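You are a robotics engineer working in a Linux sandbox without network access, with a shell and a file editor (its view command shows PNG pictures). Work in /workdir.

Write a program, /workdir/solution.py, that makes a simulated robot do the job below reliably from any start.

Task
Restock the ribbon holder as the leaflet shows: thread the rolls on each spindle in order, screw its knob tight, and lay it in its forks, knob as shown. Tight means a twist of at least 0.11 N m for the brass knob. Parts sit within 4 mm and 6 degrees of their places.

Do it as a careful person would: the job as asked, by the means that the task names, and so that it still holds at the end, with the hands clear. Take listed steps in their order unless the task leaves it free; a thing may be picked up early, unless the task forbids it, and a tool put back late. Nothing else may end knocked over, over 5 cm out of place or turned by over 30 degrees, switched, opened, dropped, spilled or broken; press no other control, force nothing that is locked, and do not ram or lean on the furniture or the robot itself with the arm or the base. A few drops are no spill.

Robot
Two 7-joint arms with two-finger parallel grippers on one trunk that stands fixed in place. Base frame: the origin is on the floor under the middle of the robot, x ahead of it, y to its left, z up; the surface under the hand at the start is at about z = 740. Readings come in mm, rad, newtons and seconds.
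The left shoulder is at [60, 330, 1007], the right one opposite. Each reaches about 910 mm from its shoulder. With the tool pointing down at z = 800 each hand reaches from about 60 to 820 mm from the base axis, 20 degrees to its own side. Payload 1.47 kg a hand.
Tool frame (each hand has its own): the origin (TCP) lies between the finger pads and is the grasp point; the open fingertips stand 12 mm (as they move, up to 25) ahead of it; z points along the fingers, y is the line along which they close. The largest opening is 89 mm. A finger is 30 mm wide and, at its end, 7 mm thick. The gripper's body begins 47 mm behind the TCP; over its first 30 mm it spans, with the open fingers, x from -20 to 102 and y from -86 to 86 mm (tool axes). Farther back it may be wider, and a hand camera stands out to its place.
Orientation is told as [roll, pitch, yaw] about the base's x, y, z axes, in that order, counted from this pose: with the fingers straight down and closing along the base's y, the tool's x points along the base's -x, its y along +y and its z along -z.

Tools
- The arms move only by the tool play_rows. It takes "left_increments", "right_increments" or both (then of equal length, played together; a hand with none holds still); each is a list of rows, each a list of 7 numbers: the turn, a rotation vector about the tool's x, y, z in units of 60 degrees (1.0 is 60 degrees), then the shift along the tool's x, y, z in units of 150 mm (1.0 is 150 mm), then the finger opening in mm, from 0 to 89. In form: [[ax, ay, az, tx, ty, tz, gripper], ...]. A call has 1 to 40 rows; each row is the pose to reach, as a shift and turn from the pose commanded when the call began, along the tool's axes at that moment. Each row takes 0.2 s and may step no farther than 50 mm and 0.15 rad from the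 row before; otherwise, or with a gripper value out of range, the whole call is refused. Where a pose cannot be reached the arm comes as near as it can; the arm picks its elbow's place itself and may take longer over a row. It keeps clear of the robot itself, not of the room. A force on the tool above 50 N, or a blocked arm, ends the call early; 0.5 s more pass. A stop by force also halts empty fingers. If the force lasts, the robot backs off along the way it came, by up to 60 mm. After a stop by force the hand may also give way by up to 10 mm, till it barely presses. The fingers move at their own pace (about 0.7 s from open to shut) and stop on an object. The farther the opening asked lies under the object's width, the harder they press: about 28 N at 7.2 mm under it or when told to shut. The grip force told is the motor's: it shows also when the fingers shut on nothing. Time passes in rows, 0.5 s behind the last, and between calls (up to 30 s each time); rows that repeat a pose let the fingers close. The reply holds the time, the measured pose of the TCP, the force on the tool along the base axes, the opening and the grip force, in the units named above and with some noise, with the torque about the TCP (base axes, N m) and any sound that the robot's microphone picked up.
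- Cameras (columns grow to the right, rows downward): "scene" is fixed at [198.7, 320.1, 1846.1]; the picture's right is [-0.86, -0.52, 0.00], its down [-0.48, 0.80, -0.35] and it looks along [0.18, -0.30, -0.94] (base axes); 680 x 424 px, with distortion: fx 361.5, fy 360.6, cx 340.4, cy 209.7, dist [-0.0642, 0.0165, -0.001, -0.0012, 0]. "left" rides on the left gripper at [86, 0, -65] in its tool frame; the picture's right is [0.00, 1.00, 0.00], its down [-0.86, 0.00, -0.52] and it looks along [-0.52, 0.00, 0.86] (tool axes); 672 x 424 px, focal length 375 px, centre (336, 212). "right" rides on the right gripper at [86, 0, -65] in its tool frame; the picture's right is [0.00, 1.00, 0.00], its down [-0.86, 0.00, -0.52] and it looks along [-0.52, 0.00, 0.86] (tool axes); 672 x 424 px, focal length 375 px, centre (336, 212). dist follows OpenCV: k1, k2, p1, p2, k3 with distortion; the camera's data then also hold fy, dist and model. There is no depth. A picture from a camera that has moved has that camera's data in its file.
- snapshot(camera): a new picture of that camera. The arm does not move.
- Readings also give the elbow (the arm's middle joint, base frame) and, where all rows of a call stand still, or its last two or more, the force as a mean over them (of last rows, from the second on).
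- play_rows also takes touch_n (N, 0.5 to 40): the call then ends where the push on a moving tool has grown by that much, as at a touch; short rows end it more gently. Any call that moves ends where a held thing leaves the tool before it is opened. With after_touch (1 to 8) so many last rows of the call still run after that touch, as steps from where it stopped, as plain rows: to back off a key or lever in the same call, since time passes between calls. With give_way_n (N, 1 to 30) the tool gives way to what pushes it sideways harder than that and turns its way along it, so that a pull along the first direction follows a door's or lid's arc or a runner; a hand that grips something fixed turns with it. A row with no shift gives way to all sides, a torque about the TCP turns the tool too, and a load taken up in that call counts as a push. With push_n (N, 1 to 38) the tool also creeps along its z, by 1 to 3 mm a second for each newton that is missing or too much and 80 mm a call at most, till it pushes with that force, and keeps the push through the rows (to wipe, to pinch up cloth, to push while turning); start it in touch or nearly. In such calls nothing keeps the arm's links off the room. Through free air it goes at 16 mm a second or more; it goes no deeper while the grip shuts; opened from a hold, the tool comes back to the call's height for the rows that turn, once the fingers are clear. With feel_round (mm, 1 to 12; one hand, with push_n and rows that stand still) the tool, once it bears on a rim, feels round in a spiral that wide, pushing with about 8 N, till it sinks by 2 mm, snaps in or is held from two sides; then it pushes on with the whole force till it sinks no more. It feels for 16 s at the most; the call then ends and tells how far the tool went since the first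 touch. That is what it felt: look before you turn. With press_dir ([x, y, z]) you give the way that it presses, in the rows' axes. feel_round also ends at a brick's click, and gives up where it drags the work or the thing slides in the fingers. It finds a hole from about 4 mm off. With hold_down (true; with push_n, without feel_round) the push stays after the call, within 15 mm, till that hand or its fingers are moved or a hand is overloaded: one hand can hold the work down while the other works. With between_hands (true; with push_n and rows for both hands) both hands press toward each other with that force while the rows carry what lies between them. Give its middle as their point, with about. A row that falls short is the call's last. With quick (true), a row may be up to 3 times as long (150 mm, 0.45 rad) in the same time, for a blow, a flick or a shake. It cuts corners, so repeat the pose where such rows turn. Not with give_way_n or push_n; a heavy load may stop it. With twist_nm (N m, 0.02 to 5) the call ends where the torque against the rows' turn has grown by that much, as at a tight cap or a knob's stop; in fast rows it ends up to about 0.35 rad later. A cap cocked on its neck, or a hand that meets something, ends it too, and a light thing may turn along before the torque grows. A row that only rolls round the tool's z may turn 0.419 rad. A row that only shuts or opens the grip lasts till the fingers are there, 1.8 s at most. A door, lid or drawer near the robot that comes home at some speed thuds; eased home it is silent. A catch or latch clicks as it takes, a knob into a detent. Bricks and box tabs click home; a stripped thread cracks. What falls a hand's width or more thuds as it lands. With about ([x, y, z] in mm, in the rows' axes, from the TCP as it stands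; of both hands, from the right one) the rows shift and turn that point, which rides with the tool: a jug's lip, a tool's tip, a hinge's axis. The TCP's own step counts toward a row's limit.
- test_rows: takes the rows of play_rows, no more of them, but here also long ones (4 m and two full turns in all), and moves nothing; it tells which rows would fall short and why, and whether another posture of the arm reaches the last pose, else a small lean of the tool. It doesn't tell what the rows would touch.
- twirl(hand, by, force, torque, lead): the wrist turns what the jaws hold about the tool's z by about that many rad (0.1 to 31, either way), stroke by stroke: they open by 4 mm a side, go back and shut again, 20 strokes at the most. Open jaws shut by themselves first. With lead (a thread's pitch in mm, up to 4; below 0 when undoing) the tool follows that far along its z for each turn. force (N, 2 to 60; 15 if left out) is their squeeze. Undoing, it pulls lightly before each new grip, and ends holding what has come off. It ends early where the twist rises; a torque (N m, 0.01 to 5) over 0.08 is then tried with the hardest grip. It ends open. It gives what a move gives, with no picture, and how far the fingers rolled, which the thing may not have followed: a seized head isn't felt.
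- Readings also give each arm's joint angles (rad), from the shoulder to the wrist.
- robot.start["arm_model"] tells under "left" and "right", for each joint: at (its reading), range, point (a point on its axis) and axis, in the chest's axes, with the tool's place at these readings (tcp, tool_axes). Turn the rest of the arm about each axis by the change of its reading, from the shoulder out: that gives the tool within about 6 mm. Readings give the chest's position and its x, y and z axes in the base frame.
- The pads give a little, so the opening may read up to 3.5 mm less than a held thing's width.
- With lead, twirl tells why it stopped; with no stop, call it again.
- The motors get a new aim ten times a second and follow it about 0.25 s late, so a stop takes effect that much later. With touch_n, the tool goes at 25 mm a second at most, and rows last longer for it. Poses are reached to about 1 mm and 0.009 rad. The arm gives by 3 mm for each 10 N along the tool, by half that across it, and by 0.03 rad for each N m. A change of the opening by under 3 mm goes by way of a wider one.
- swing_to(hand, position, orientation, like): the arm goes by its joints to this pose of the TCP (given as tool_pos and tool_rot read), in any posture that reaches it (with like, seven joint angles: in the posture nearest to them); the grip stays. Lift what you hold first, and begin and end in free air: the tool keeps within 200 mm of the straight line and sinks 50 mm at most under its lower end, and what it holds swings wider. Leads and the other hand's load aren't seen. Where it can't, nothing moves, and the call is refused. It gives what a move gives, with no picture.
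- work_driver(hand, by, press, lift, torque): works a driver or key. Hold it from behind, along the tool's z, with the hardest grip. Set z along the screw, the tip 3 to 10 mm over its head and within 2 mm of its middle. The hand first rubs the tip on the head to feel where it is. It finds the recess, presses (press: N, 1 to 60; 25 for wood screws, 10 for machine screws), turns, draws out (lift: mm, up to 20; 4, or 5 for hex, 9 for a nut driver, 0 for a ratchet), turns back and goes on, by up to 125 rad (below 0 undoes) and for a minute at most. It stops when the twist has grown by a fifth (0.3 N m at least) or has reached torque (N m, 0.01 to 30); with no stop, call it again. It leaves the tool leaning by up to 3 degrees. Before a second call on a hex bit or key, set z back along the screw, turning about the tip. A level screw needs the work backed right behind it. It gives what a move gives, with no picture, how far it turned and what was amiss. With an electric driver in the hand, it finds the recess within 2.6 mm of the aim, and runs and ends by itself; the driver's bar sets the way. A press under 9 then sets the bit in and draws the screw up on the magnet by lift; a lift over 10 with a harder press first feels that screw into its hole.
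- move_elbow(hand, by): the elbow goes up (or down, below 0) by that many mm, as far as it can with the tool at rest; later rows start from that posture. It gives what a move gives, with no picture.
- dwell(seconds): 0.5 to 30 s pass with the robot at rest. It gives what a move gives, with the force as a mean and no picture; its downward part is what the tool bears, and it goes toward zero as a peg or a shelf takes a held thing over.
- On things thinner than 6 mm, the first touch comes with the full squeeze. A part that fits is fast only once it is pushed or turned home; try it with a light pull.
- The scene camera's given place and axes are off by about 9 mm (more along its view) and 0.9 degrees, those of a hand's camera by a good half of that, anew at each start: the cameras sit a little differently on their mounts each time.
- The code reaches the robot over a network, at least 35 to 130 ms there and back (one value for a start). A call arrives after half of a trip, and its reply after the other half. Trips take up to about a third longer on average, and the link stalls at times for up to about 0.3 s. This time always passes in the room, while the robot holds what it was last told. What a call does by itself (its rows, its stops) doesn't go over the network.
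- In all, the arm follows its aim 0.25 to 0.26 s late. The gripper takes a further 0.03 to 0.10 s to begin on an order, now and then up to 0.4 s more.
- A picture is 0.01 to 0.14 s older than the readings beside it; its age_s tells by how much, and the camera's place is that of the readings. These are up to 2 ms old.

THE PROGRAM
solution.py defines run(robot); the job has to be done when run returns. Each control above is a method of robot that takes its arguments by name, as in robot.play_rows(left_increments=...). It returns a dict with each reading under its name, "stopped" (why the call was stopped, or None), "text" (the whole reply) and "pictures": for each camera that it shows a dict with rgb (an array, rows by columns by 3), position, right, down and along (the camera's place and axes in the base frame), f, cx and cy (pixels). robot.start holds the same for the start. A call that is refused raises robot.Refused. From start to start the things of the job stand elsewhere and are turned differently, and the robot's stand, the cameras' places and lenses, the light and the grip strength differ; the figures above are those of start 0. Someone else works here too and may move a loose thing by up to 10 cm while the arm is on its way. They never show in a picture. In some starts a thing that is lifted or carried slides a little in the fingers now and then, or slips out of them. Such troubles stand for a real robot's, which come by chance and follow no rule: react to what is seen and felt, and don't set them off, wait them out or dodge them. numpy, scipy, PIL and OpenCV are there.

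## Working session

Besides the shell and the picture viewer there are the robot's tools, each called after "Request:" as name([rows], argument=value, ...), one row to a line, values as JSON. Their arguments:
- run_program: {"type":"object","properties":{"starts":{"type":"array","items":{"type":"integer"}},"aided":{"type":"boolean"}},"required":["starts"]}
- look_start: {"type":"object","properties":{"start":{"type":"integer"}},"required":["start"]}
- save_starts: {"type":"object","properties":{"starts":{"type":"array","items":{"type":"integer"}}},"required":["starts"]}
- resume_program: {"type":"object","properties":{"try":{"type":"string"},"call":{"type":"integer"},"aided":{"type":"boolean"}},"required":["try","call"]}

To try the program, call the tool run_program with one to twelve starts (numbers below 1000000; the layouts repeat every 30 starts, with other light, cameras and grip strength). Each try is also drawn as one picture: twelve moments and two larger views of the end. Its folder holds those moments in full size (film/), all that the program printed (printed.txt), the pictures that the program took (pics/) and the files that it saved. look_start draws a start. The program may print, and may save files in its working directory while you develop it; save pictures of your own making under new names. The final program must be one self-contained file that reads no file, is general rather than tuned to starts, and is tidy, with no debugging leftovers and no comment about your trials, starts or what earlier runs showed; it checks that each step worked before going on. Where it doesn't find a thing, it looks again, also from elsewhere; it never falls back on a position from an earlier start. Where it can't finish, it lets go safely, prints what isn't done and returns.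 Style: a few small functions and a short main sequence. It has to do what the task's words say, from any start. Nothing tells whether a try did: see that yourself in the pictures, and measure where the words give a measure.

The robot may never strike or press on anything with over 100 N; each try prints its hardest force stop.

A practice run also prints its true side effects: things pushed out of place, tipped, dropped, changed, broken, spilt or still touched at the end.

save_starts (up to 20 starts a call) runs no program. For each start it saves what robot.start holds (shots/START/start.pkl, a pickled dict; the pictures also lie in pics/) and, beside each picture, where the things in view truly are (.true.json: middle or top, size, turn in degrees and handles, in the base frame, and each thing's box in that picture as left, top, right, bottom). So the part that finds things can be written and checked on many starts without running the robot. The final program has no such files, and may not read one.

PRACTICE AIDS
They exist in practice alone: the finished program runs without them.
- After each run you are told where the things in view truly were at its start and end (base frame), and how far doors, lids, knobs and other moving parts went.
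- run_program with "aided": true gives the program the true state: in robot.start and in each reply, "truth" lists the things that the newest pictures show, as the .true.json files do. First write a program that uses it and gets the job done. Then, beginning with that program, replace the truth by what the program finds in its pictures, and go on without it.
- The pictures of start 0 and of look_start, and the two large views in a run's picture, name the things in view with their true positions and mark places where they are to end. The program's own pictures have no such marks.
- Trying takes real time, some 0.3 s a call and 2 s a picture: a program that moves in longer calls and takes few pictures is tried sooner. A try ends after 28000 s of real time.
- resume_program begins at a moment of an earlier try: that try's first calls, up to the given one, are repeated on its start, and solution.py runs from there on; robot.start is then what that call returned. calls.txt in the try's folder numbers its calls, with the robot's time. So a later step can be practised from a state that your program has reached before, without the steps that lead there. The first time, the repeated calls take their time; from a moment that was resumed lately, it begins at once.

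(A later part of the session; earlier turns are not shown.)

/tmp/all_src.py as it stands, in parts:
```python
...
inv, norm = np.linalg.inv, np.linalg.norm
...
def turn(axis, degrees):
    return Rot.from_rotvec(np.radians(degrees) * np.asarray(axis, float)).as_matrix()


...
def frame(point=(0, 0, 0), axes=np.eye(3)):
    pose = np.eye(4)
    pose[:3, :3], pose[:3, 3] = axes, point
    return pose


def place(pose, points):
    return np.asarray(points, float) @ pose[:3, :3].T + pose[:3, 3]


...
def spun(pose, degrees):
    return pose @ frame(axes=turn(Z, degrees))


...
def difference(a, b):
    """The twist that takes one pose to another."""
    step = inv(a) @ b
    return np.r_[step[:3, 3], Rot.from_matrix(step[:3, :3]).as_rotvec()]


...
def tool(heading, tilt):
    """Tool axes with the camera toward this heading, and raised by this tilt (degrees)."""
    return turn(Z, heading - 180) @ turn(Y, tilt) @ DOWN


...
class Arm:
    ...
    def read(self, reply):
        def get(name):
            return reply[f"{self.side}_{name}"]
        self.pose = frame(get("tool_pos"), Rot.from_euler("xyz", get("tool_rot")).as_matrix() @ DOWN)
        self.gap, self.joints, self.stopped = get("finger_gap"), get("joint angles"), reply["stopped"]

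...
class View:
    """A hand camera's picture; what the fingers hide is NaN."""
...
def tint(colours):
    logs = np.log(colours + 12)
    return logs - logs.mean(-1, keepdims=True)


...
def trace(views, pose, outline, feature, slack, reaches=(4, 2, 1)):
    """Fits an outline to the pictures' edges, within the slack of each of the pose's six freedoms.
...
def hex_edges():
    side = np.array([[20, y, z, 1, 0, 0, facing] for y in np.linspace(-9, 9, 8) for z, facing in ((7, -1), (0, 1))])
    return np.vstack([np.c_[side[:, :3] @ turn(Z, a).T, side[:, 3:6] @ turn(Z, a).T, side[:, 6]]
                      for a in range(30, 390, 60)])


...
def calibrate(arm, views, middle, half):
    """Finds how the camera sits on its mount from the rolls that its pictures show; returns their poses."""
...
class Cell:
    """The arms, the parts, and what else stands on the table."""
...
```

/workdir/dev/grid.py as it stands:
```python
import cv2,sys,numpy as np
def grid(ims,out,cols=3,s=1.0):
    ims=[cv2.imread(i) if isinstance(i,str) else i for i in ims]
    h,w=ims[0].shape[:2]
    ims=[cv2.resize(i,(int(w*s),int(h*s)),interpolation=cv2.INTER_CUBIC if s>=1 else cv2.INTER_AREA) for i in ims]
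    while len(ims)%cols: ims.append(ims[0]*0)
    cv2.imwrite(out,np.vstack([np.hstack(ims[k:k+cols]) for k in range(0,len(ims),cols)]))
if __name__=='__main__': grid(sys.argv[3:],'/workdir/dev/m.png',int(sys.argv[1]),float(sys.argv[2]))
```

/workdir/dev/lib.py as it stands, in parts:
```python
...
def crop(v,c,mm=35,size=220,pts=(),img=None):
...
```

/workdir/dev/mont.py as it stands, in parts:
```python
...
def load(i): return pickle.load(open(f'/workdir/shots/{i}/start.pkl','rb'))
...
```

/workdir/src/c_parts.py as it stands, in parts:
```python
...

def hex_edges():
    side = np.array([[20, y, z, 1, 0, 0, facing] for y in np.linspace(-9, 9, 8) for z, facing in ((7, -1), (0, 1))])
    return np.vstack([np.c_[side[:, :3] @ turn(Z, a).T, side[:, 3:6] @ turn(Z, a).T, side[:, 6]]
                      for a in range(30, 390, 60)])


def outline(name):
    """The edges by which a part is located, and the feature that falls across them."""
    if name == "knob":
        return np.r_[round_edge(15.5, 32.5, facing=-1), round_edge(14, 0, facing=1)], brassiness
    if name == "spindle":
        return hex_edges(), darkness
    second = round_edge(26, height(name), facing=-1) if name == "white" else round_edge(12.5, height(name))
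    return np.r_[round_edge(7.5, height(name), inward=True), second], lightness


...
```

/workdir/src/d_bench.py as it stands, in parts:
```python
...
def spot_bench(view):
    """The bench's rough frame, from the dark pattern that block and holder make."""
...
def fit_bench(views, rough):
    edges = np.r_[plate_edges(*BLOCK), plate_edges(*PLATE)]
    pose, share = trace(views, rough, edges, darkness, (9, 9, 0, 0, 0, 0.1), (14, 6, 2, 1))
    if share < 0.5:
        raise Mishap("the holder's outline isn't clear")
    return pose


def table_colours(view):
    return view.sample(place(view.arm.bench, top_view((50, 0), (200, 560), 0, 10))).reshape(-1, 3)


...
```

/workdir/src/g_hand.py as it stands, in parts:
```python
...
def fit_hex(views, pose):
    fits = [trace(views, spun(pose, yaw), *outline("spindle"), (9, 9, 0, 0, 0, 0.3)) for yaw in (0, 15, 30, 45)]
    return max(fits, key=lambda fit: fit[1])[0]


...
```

View /workdir/runs/017_start3/film.png

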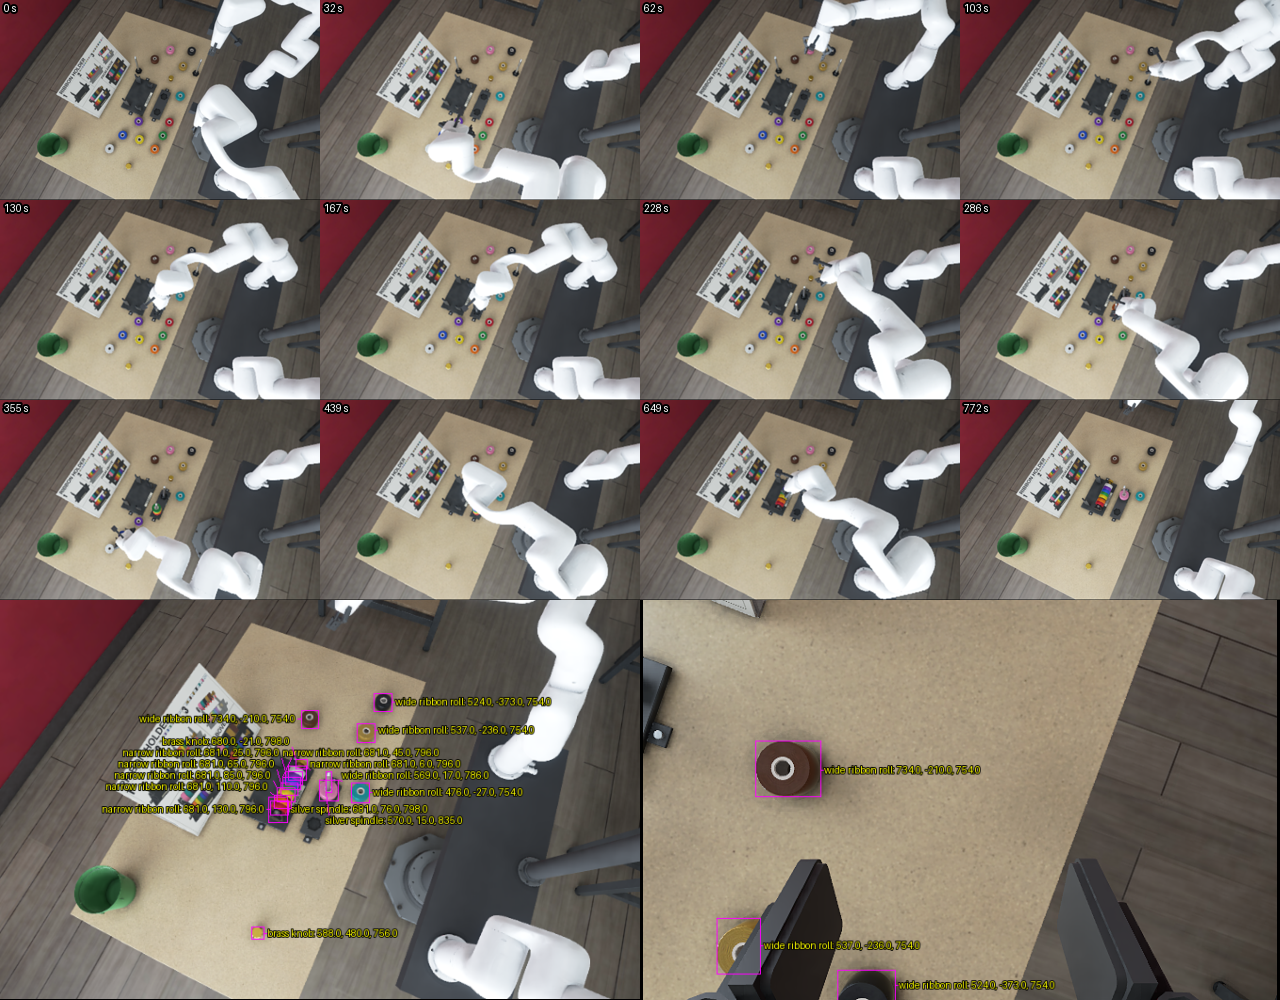

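```bash
cd /workdir/dev; cat >> lib.py <<'E'
def records(run):
    out=[]; f=open(glob.glob(f'/workdir/runs/{run}*/rec.pkl')[0],'rb')
    while True:
        try: name,kw,rep=pickle.load(f)
        except Exception: return out
        out.append((name,kw,rep))
def decoded(rep):
    rep=dict(rep)
    if rep.get('pictures'): rep['pictures']={c:{**p,'rgb':cv2.imdecode(p['rgb'],1)} for c,p in rep['pictures'].items()}
    return rep
class Rec:
    "views of a recorded run, calibrated by its own survey"
    def __init__(s,run):
        s.R=records(run); s.dir=os.path.dirname(glob.glob(f'/workdir/runs/{run}*/rec.pkl')[0]); s.cell=Cell(types.SimpleNamespace(start=s.R[0][2])); s.arms={a.side:a for a in s.cell.arms}
        s.log=open(s.dir+'/log.txt').read().split('\n'); s.who={int(l.split()[0]):l.split()[2] for l in s.log if ' snapshot ' in l}
        f=s.dir+'/cal.pkl'
        if not os.path.exists(f):
            V=[s.view(n) for n,w in s.who.items() if 'survey' in w][:11]; B=spot_bench(V[0]); c={}
            for k,a in s.arms.items():
                v=[x for x in V[1:] if x.arm is a]; calibrate(a,v,place(B,[80,0,0])[:2],(270,540)); a.bench=fit_bench(v,B)
                c[k]=(a.mount,a.bench,np.nanmedian(tint(np.vstack([table_colours(x) for x in v])),0))
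            pickle.dump(c,open(f,'wb'))
        for k,(m,b,t) in pickle.load(open(f,'rb')).items(): a=s.arms[k]; a.mount,a.bench,a.table_tint=m,b,t
    def view(s,n):
        cam=s.R[n][1]['camera']; a=s.arms[cam]
        a.read(next(r for _,_,r in s.R[n::-1] if cam+'_tool_pos' in r and 'stopped' in r and r.get(cam+'_tool_pos') is not None))
        rep=decoded(s.R[n][2]); v=View(rep['pictures'][cam],a); v.tool=a.pose; v.gap=a.gap; v.n=n; v.raw=rep['pictures'][cam]['rgb']
        T=rep.get('truth') or []
        if isinstance(T,dict): T=sum([x['things'] if isinstance(x,dict) else x for x in T.values() if isinstance(x,(list,dict))],[])
        v.truth=T; return v
    def views(s,pat): 
        import re
        return [s.view(n) for n,w in s.who.items() if re.search(pat,w)]
def label(im,t): cv2.putText(im,str(t),(3,14),0,.45,(0,0,0),3); cv2.putText(im,str(t),(3,14),0,.45,(0,255,255),1); return im
E
cat > w7.py <<'E'
from lib import *
ims=[]
for run in ('017_start3','017_start21','017_start27'):
    r=Rec(run)
    for v in r.views('^look<take'):
        if v.gap>20: continue
        ts=[t for t in v.truth if 'spindle' in t['name']]; t=min(ts,key=lambda t:norm(t['centre'][:2]-v.tool[:2,3]))
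        P=frame([*t['centre'][:2],t['centre'][2]-91.5],turn(Z,t['yaw']+30)); print(run,v.n,t['centre'],t['yaw'],t.get('tilt'))
        ims.append(label(crop(v,P[:3,3]+10*Z,36,300,[(place(P,hex_edges()[:,:3]),(0,255,0))],img=255*(v.raw[:,:,::-1]/255.)**.6),v.n))
montage(ims,'m.png',5)
E
python3 w7.py; grep -B14 -A3 "slipped" ../runs/017_start21/log.txt | cut -c1-260
```

```text
017_start3 33 [801.0, -92.0, 856.0] 123.0 0
017_start3 47 [465.0, -143.0, 857.0] 60.0 0
017_start3 67 [643.0, -94.0, 856.0] 141.0 0
017_start3 89 [440.0, -224.0, 857.0] -82.0 2
017_start21 33 [385.0, 139.0, 857.0] 162.0 0
017_start21 56 [464.0, 282.0, 856.0] -165.0 0
017_start21 77 [365.0, 49.0, 856.0] 157.0 0
017_start27 35 [641.0, 248.0, 857.0] -52.0 0
017_start27 58 [702.0, -150.0, 857.0] 89.0 0
87 snapshot look<look_at<stands_in<seat_spindle
88 t200 l fly<travel<look_at<stands_in<seat_spindle 7 [399.7, 113.5, 1016.0] F [1.1, 0.0, 0.1] gap 42.5 q [0.6, -0.6, 0.1, 2.6, -0.4, 0.7, 1.0] 
89 snapshot look<look_at<stands_in<seat_spindle
    find_tip [-3.  1.] 0.40
    find_tip [-3.  2.] 0.40
    plan_fetch red left tilt 35 polar [ 400.    27.3 -237.    -0.6   -0.   -87.3] stretch 344 stopover None
90 t208 l fly<travel<confirm<fetch<thread_roll 33 [415.3, 511.6, 984.4] F [0.3, 0.0, -0.5] gap 68.3 q [0.8, -0.9, -1.3, 2.3, -0.3, 1.2, -1.3] 
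91 snapshot look<confirm<fetch<thread_roll
    locate red True (array([417.6, 508.5, 749.8]), array([0., 0., 1.]))
92 t211 l fly<travel<take<fetch<thread_roll 8 [414.1, 514.5, 810.4] F [0.3, -0.7, -0.4] gap 68.3 q [1.0, -0.9, -1.8, 2.4, -0.5, 0.8, -1.4] 
93 t213 l move<take<fetch<thread_roll 6 [414.8, 514.8, 770.6] F [0.3, -0.3, -0.7] gap 68.3 q [1.1, -1.0, -1.9, 2.4, -0.6, 0.7, -1.5] 
94 t215 l grip<take<fetch<thread_roll 2 [414.7, 514.6, 770.7] F [-0.1, 0.7, 0.1] gap 51.6 q [1.1, -1.0, -1.9, 2.4, -0.6, 0.7, -1.5] 
95 t216 l move<take<fetch<thread_roll 4 [413.9, 514.4, 794.9] F [-1.9, 1.0, 0.1] gap 51.6 q [1.0, -1.0, -1.8, 2.4, -0.5, 0.7, -1.5] 
96 t220 l fly<travel<thread_roll 20 [480.9, 328.5, 1016.9] F [0.0, -2.4, -0.6] gap 0.1 q [1.2, -0.8, -1.2, 2.2, -0.2, 1.1, -1.3] stopped in row 14 (left hand): the held thing left the tool; the commanded pose is now the measured one heard: thud
!!! thread_roll: the red slipped out of the fingers
97 t221 l grip<free_hands 2 [481.8, 333.2, 1016.9] F [0.5, -0.2, 0.5] gap 43.9 q [1.2, -0.8, -1.2, 2.2, -0.2, 1.1, -1.3] 
98 t226 l fly<travel<look_at<seek<fetch<thread_roll 19 [370.4, 320.1, 1019.7] F [0.5, -0.2, -0.6] gap 43.9 q [0.2, -1.1, -0.2, 2.9, -0.3, 0.8, 0.3] 
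99 snapshot look<look_at<seek<fetch<thread_roll
```

View /workdir/dev/m.png

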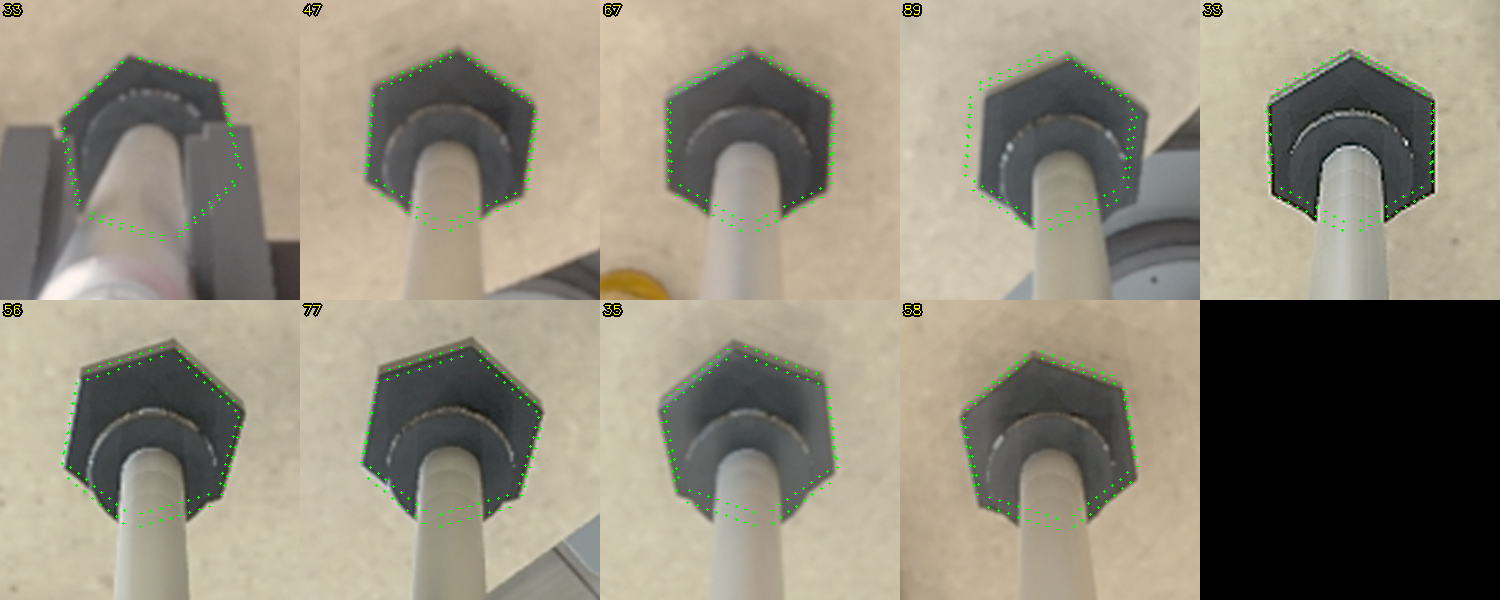

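```bash
cd /workdir; python3 - <<'E'
s=open('src/c_parts.py').read()
a=s.index('def hex_edges'); b=s.index('def outline')
s=s[:a]+'''def hex_edges():
    flats = [turn(Z, angle) for angle in range(30, 390, 60)]
    return np.array([[*axes @ [20, y, 7], *axes @ X, 0] for axes in flats for y in np.linspace(-9, 9, 8)])


'''+s[b:]
open('src/c_parts.py','w').write(s)
s=open('src/g_hand.py').read()
s=s.replace('''(9, 9, 0, 0, 0, 0.3)) for yaw in (0, 15, 30, 45)]''','''(9, 9, 0, 0, 0, 0.3), (4, 3, 2, 1.5, 1))
            for yaw in (0, 15, 30, 45)]''')
open('src/g_hand.py','w').write(s)
E
cd dev; cat > w8.py <<'E'
from lib import *
ims=[]
for run in ('017_start3','017_start21','017_start27'):
    r=Rec(run)
    for v in r.views('^look<take'):
        if v.gap>20: continue
        ts=[t for t in v.truth if 'spindle' in t['name']]; t=min(ts,key=lambda t:norm(t['centre'][:2]-v.tool[:2,3]))
        P=frame([*t['centre'][:2],t['centre'][2]-91.5],turn(Z,t['yaw']+30))
        fits=[trace([v],spun(P,y+7),*outline('spindle'),(9,9,0,0,0,.3),(4,3,2,1.5,1)) for y in(0,15,30,45)]
        print(run,v.n,*[f'{(np.degrees(difference(P,f)[5])+30)%60-30:.1f} {s:.2f} |' for f,s in fits],(fit_hex([v],P)-P)[:2,3])
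    for v in r.views('^look<thread_roll'):
        c=min((place(v.arm.bench,[0,y,90]) for y in(55,-55)),key=lambda c:norm((c-v.tool[:3,3])[:2]))
        ims.append(label(crop(v,c,50,170,img=v.raw[:,:,::-1]),v.n))
montage(ims,'m.png',9)
E
python3 w8.py; grep -h "trace" ../runs/017_start3/log.txt ../runs/017_start27/log.txt | grep " 93[0-9]\.\| 94[0-9]\." | head -20
```

```text
017_start3 33 0.5 0.71 | 0.8 0.71 | 0.1 0.71 | 0.3 0.71 | [-0.   0.1]
017_start3 47 0.1 0.69 | 3.6 0.65 | -4.1 0.67 | -1.7 0.67 | [0.8 0.1]
017_start3 67 2.4 0.75 | 3.7 0.69 | -2.9 0.65 | -2.1 0.75 | [-0.3  0.7]
017_start3 89 1.4 0.79 | 2.6 0.77 | -3.0 0.77 | -1.5 0.81 | [-3.2 -1.1]
017_start21 33 1.0 0.83 | 1.5 0.85 | -0.1 0.85 | 0.4 0.85 | [ 0.2 -0.7]
017_start21 56 1.3 0.75 | 2.5 0.71 | -3.0 0.65 | -2.0 0.77 | [ 1.1 -1. ]
017_start21 77 1.0 0.79 | 2.3 0.71 | -2.6 0.69 | -1.8 0.75 | [ 1.3 -1.1]
017_start27 35 1.7 0.65 | 2.4 0.69 | -29.4 0.29 | -1.6 0.67 | [0.6 1. ]
017_start27 58 -0.2 0.83 | 0.2 0.83 | -0.8 0.81 | -0.6 0.81 | [-0.5  0.3]
    trace [-1.4  0.5 -2.4  0.  -0.  -0. ] 0.73 at [568.8 125.4 932.1]
    trace [-1.8 -1.2 -2.3  0.   0.   0. ] 0.73 at [569.4 122.3 933.6]
    trace [-0.6  0.4 -2.3 -0.  -0.  -0. ] 0.79 at [571.7 123.5 932.2]
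    trace [-0.6 -1.2 -2.6  0.   0.   0. ] 0.75 at [567.1 124.3 935.8]
    trace [-0.4 -0.3 -2.5 -0.   0.   0. ] 0.76 at [568.7 124.4 933.5]
    trace [-0.2 -1.8 -2.8  0.  -0.  -0. ] 0.75 at [567.8 123.7 932.6]
    trace [ 0.5  0.2  0.6 -0.  -0.   0. ] 0.72 at [568.1 124.5 937.4]
    trace [ 0.2  0.4 -0.6  0.  -0.   0. ] 0.81 at [570.7  16.6 937.6]
    trace [-1.6  0.3 -1.9  0.   0.   0. ] 0.75 at [471.8  78.9 934.1]
    trace [-1.   1.4 -2.1  0.   0.  -0. ] 0.75 at [474.1  78.3 935.1]
    trace [ 0.1  0.5 -1.7  0.   0.   0. ] 0.76 at [472.8  77.9 936.1]
    trace [-0.1  0.7 -2.1 -0.  -0.   0. ] 0.76 at [467.2  76.8 938.1]
    trace [-1.3  1.1 -2.5  0.  -0.  -0. ] 0.75 at [471.7  77.  935.4]
    trace [-0.   0.7 -2.4  0.  -0.  -0. ] 0.78 at [473.4  77.2 933.2]
    trace [ 1.2  0.7  3.6 -0.   0.   0. ] 0.71 at [472.8  75.8 940.4]
```

View /workdir/dev/m.png

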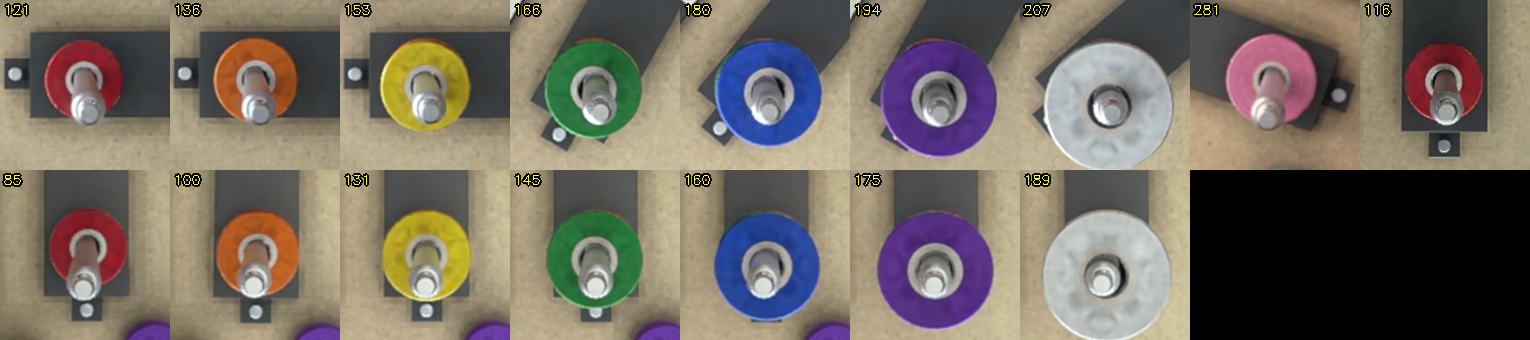

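```bash
cd /workdir && ls && wc -l src/*.py dev/*.py && cat build.sh && cat src/a_motion.py src/b_vision.py
```

```text
__pycache__
build.sh
dev
old
pics
runs
shots
solution.py
src
start0
   202 src/a_motion.py
   125 src/b_vision.py
   175 src/c_parts.py
    69 src/d_bench.py
   116 src/e_cell.py
   122 src/f_plan.py
   108 src/g_hand.py
   210 src/h_job.py
    14 dev/a1.py
    79 dev/base.py
    22 dev/cal1.py
    43 dev/geo.py
     8 dev/grid.py
     8 dev/kin.py
    71 dev/lib.py
    12 dev/m2.py
     5 dev/m3.py
     8 dev/mont.py
    11 dev/reach.py
    10 dev/show.py
    24 dev/t1.py
    19 dev/t10.py
    17 dev/t11.py
    17 dev/t2.py
    12 dev/t3.py
    18 dev/t4.py
    17 dev/t5.py
    16 dev/t6.py
    22 dev/t7.py
    20 dev/t8.py
    30 dev/t9.py
    15 dev/v1.py
    10 dev/v2.py
    20 dev/v3.py
    15 dev/v4.py
    18 dev/v5.py
    10 dev/v6.py
    27 dev/v7.py
    17 dev/w1.py
    28 dev/w2.py
    20 dev/w3.py
    22 dev/w4.py
    29 dev/w5.py
    39 dev/w6.py
    10 dev/w7.py
    14 dev/w8.py
    46 dev/wrap.py
  1970 total
#!/bin/sh
cd /workdir; if [ "$1" = final ]; then cat src/*.py > solution.py; else cat src/*.py dev/wrap.py > solution.py; fi
python3 -m py_compile solution.py && (python3 -m pyflakes solution.py 2>/dev/null; true)
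"""Restocks the ribbon holder: seats both spindles in their sockets, then for each one threads its rolls,
screws its knob tight and lays it in its forks. Lengths are in mm, poses are 4 x 4 matrices in the base frame."""
import cv2
import numpy as np
from scipy.optimize import least_squares
from scipy.spatial.transform import Rotation as Rot

X, Y, Z = np.eye(3)
inv, norm = np.linalg.inv, np.linalg.norm


class Mishap(Exception):
    """A step went wrong and may be tried again."""


class Unfinished(Exception):
    """A step can't be done."""


# ---------------------------------------------------------------- geometry

def unit(v):
    return np.asarray(v, float) / norm(v)


def turn(axis, degrees):
    return Rot.from_rotvec(np.radians(degrees) * np.asarray(axis, float)).as_matrix()


def upright(axis):
    """The least rotation that takes the base's z to this axis."""
    side = np.cross(Z, axis)
    return turn(unit(side) if norm(side) > 1e-9 else X, np.degrees(np.arctan2(norm(side), axis[2])))


def frame(point=(0, 0, 0), axes=np.eye(3)):
    pose = np.eye(4)
    pose[:3, :3], pose[:3, 3] = axes, point
    return pose


def place(pose, points):
    return np.asarray(points, float) @ pose[:3, :3].T + pose[:3, 3]


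def shifted(pose, by):
    return frame(pose[:3, 3] + by, pose[:3, :3])


def raised(pose, z):
    return shifted(pose, max(z - pose[2, 3], 0) * Z)


def spun(pose, degrees):
    return pose @ frame(axes=turn(Z, degrees))


def twist(pose, six):
    """A pose shifted and turned a little, along its own axes."""
    return pose @ frame(six[:3], Rot.from_rotvec(six[3:]).as_matrix())


def difference(a, b):
    """The twist that takes one pose to another."""
    step = inv(a) @ b
    return np.r_[step[:3, 3], Rot.from_matrix(step[:3, :3]).as_rotvec()]


def line(a, b, step=40):
    six = difference(a, b)
    count = int(max(norm(six[:3]) / step, norm(six[3:]) / 0.14)) + 1
    return [twist(a, six * k / count) for k in range(1, count + 1)]


def circle(radius, z, count=48):
    angles = np.linspace(0, 2 * np.pi, count, endpoint=False)
    return np.c_[radius * np.cos(angles), radius * np.sin(angles), np.full(count, z)]


def corners(boxes):
    picks = np.array(np.meshgrid([0, 1], [0, 1], [0, 1])).reshape(3, 8).T
    return np.where(picks, boxes[:, None, 1], boxes[:, None, 0])


def filled(low, high, spacing=11):
    """Points all through a box."""
    spans = [np.linspace(a, b, int((b - a) / spacing) + 2) for a, b in zip(low, high)]
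    return np.stack(np.meshgrid(*spans), -1).reshape(-1, 3)


# ---------------------------------------------------------------- the arms

DOWN = np.diag([-1.0, 1.0, -1.0])
CAMERA, ALONG = np.array([86, 0, -65.0]), unit([-0.52, 0, 0.86])
MOST_STRETCH = 616


def tool(heading, tilt):
    """Tool axes with the camera toward this heading, and raised by this tilt (degrees)."""
    return turn(Z, heading - 180) @ turn(Y, tilt) @ DOWN


def finger_reach(gap):
    """How far the fingertips stand ahead of the TCP at this opening."""
    return np.sqrt(55 ** 2 - (gap / 2 - 9) ** 2) - 30


def gripper_boxes(gap):
    """The hand as boxes (low corner, high corner) in the tool frame; the first four are the fingers."""
    tip, y = finger_reach(gap), gap / 2
    boxes = [[(-15, y, tip - 18), (15, y + 8, tip)], [(-15, y, -50), (15, y + 18, tip - 18)]]
    boxes += [[(a[0], -b[1], a[2]), (b[0], -a[1], b[2])] for a, b in boxes]
    return np.array(boxes + [[(-20, -y - 42, -95), (20, y + 42, -47)], [(-30, -56, -125), (30, 56, -85)],
                             [(-46, -56, -300), (46, 56, -125)], [(30, -15, -130), (90, 15, -88)],
                             [(76, -15, -100), (112, 15, -60)]], float)


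class Arm:
    def __init__(self, robot, side):
        self.robot, self.side, self.sign = robot, side, 1 if side == "left" else -1
        model = robot.start["arm_model"][side]
        self.shoulder = np.add(model["point"][0], robot.start["chest position"])
        self.roll_sign = np.sign(np.dot(model["axis"][6], model["tool_axes"][2]))
        self.opening, self.parked = 89, False
        self.load = self.in_hand = None  # the part held, and its pose in the tool frame
        self.mount, self.table_tint, self.bench = np.zeros(6), None, None  # as this arm's camera finds them
        self.read(robot.start)

    def read(self, reply):
        def get(name):
            return reply[f"{self.side}_{name}"]
        self.pose = frame(get("tool_pos"), Rot.from_euler("xyz", get("tool_rot")).as_matrix() @ DOWN)
        self.gap, self.joints, self.stopped = get("finger_gap"), get("joint angles"), reply["stopped"]

    def stretch(self, pose):
        """The distance from shoulder to wrist that a pose needs."""
        wrist = (place(pose, [0, 0, -247]) - self.shoulder) @ pose[:3, :3]
        return np.hypot(np.hypot(wrist[0], wrist[1]) - 76, wrist[2])

    def within_reach(self, pose):
        inward = unit((self.shoulder - pose[:3, 3]) * [1, 1, 0])
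        for _ in range(4):
            pose = shifted(pose, max(self.stretch(pose) - MOST_STRETCH - 2, 0) * inward)
        return pose

    def polar(self, pose):
        """A pose as distance, bearing and height from the shoulder, the tool's lean and its roll."""
        x, y, z = pose[:3, 3] - self.shoulder
        bearing = np.degrees(np.arctan2(y, x))
        axes = turn(Z, -bearing) @ pose[:3, :3]
        lean = upright(-axes[:, 2])
        camera = lean.T @ axes[:, 0]
        return np.array([np.hypot(x, y), bearing, z, *Rot.from_matrix(lean).as_rotvec()[:2],
                         np.degrees(np.arctan2(camera[1], camera[0]))])

    def unpolar(self, distance, bearing, z, lean_x, lean_y, roll):
        outward, lean = turn(Z, bearing), Rot.from_rotvec([lean_x, lean_y, 0]).as_matrix()
        return frame(self.shoulder + outward @ [distance, 0, z], outward @ lean @ tool(roll, 0))

    def arc(self, start, goal, step=40):
        """Poses on an arc round the shoulder that never winds the wrist up."""
        a, b = self.polar(start), self.polar(goal)
        if abs(a[5]) > 90 and a[5] * self.roll_sign * self.joints[6] > 0 and abs(self.joints[6]) > 1.5:
            a[5] -= 360 * np.sign(a[5])
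        d = b - a
        length = norm([d[0], np.radians(d[1]) * max(a[0], b[0]), d[2]])
        count = int(max(length / step, (norm(d[3:5]) + np.radians(abs(d[5]) + abs(d[1]))) / 0.14)) + 1
        return [self.unpolar(*a + d * k / count) for k in range(1, count + 1)]

    def play(self, poses, **options):
        """Plays poses as rows; tells whether they all ran."""
        for k in range(0, len(poses), 40):
            steps = [difference(self.pose, pose) for pose in poses[k:k + 40]]
            rows = [[*s[3:] / np.radians(60), *s[:3] / 150, self.opening] for s in steps]
            self.read(self.robot.play_rows(**{self.side + "_increments": rows}, **options))
            self.check_load()
            if self.stopped:
                return False
        return True

    def check_load(self):
        if self.load and (self.gap < self.load.width - 7 or "left the" in str(self.stopped)):
            part, self.load = self.load, None
            part.pose, part.lost, part.dropped = self.pose @ self.in_hand, True, True
            raise Mishap(f"the {part.name} slipped out of the fingers")

    def move(self, goal, step=40, **options):
        return self.play(line(self.pose, goal, step) + [goal], **options)

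    def settle(self, goal, point=(0, 0, 0), tolerance=0.5):
        """Moves until a point of the tool reads as it would at the goal."""
        for _ in range(5):
            if norm((place(goal, point) - place(self.pose, point)) * [1, 1, 0.5]) < tolerance:
                return
            self.move(goal)

    def grip(self, opening):
        self.opening = opening
        self.play([self.pose] * 2)

    def look(self):
        return View(self.robot.snapshot(camera=self.side)["pictures"][self.side], self)


# ---------------------------------------------------------------- pictures

class View:
    """A hand camera's picture; what the fingers hide is NaN."""

    def __init__(self, picture, arm):
        axes = np.array([picture["right"], picture["down"], picture["along"]]).T
        self.told, self.arm = frame(picture["position"], Rot.from_matrix(axes).as_matrix()), arm
        self.f, self.centre = picture["f"], np.array([picture["cx"], picture["cy"]]) - 0.5
        self.image = picture["rgb"].astype(np.float32)
        self.image[self.covered(place(arm.pose, corners(gripper_boxes(arm.gap)[:4])), 19)] = np.nan

    @property
    def pose(self):
        return twist(self.told, self.arm.mount)

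    def project(self, points, pose=None):
        pose = self.pose if pose is None else pose
        local = (points - pose[:3, 3]) @ pose[:3, :3]
        return np.clip(local[..., :2] / np.maximum(local[..., 2:], 1) * self.f + self.centre, -9999, 9999)

    def hit(self, point, z):
        """Where the ray through a point meets this height."""
        eye = self.pose[:3, 3]
        return eye + (point - eye) * (z - eye[2]) / (point[2] - eye[2])

    def covered(self, solids, margin=7):
        """Which pixels show these convex solids."""
        mask = np.zeros(self.image.shape[:2], np.uint8)
        for points in solids:
            cv2.fillConvexPoly(mask, cv2.convexHull(self.project(points).astype(np.int32)), 1)
        return cv2.dilate(mask, np.ones((margin, margin))) > 0

    def sample(self, points, image=None):
        """The picture (or a map of its size) at a two-dimensional array of points."""
        pixels = self.project(points).astype(np.float32)
        return cv2.remap(self.image if image is None else image, pixels[..., 0], pixels[..., 1],
                         cv2.INTER_LINEAR, borderValue=(np.nan,) * 3)


def lightness(colours):
    return np.log(colours.min(-1) + 40)


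def darkness(colours):
    return -np.log(np.maximum(colours[..., 0] - 0.6 * colours[..., 2], 0) + 50)


def brassiness(colours):
    return np.log((colours[..., 0] + 20) / (colours[..., 2] + 20))


def tint(colours):
    logs = np.log(colours + 12)
    return logs - logs.mean(-1, keepdims=True)


def round_edge(radius, z, inward=False, facing=0):
    """Rows of point, normal toward the darker side, and which way that must face to be seen."""
    return np.c_[circle(radius, z), circle(-1 if inward else 1, 0), np.full(48, facing)]


def find_edges(view, pose, outline, feature, reach):
    """Where the feature falls along each normal: the points, the planes through their rays, and a weight."""
    points, normals = place(pose, outline[:, :3]), outline[:, 3:6] @ pose[:3, :3].T
    eye = view.pose[:3, 3]
    pixel = norm(eye - pose[:3, 3]) / view.f
    steps = np.arange(-reach - pixel, reach + pixel * 1.01, pixel / 4)
    profile = feature(view.sample(points[:, None] + steps[:, None] * normals[:, None]))
    fall = np.nan_to_num(cv2.GaussianBlur(profile[:, :-6] - profile[:, 6:], (5, 1), 0))
    best = np.clip(fall.argmax(1), 1, fall.shape[1] - 2)
    a, b, c = (fall[np.arange(len(best)), best + k] for k in (-1, 0, 1))
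    offset = steps[best + 3] + pixel / 8 * np.clip((a - c) / np.minimum(a - 2 * b + c, -1e-6), -1, 1)
    found = points + offset[:, None] * normals
    planes = np.cross(found - eye, np.cross(pose[:3, 2], normals))
    planes /= norm(planes, axis=1, keepdims=True)
    seen = (np.sum(normals * (eye - points), 1) * outline[:, 6] >= 0) & ~np.isnan(profile).any(1)
    return outline[seen, :3], found[seen], planes[seen], np.clip(b[seen], 0, 1) / pixel, np.full(seen.sum(), pixel)


def trace(views, pose, outline, feature, slack, reaches=(4, 2, 1)):
    """Fits an outline to the pictures' edges, within the slack of each of the pose's six freedoms.
    Returns the pose and the share of the outline in view that lies on an edge."""
    six, slack, share = np.zeros(6), np.array(slack, float), 0
    for reach in reaches:
        parts = [find_edges(view, twist(pose, six), outline, feature, reach) for view in views]
        local, found, planes, weight, pixel = (np.concatenate(column) for column in zip(*parts))
        if len(local) < 12:
            return pose, 0
        planes_local = planes @ pose[:3, :3]
        slopes = np.c_[planes_local, np.cross(local, planes_local)] * slack
        for scale in np.geomspace(reach, 0.4 * np.median(pixel), 6):
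            miss = np.sum(planes * (found - place(twist(pose, six), local)), 1)
            w = 10 * weight ** 2 / (1 + (miss / scale) ** 2) ** 2
            so_far = six / np.maximum(slack, 1e-9)
            six += slack * np.linalg.solve(slopes.T * w @ slopes + np.eye(6), slopes.T * w @ miss - so_far)
        on_edge = (abs(miss) < 0.7 * pixel + 0.2) & (weight * pixel > 0.08)
        share = on_edge.sum() / max(len(miss), len(outline) / 4)
    return twist(pose, six), share


def top_view(middle, half, z, step=2.0):
    xs, ys = (np.arange(-h, h + 1, step) + m for m, h in zip(middle, half))
    return np.stack(np.meshgrid(xs, ys, [z], indexing="ij"), -1)[:, :, 0]


def band_mean(image, inner, outer, step=2.0):
    """The mean over a ring round each point of a top view."""
    span = np.arange(-(outer // step), outer // step + 1) * step
    distance = np.hypot(span, span[:, None])
    kernel = ((distance >= inner) & (distance <= outer)).astype(np.float32)
    known = cv2.filter2D(np.isfinite(image).astype(np.float32), -1, kernel)
    total = cv2.filter2D(np.nan_to_num(image), -1, kernel)
    return np.where(known > 0.6 * kernel.sum(), total / (known + 1e-6), np.nan)


def peaks(score, grid, floor, apart=30, most=30):
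    score, found = np.nan_to_num(score, nan=-9), []
    while len(found) < most and score.max() > floor:
        point = grid[np.unravel_index(score.argmax(), score.shape)]
        found.append(point)
        score[norm(grid - point, axis=-1) < apart] = -9
    return found
```

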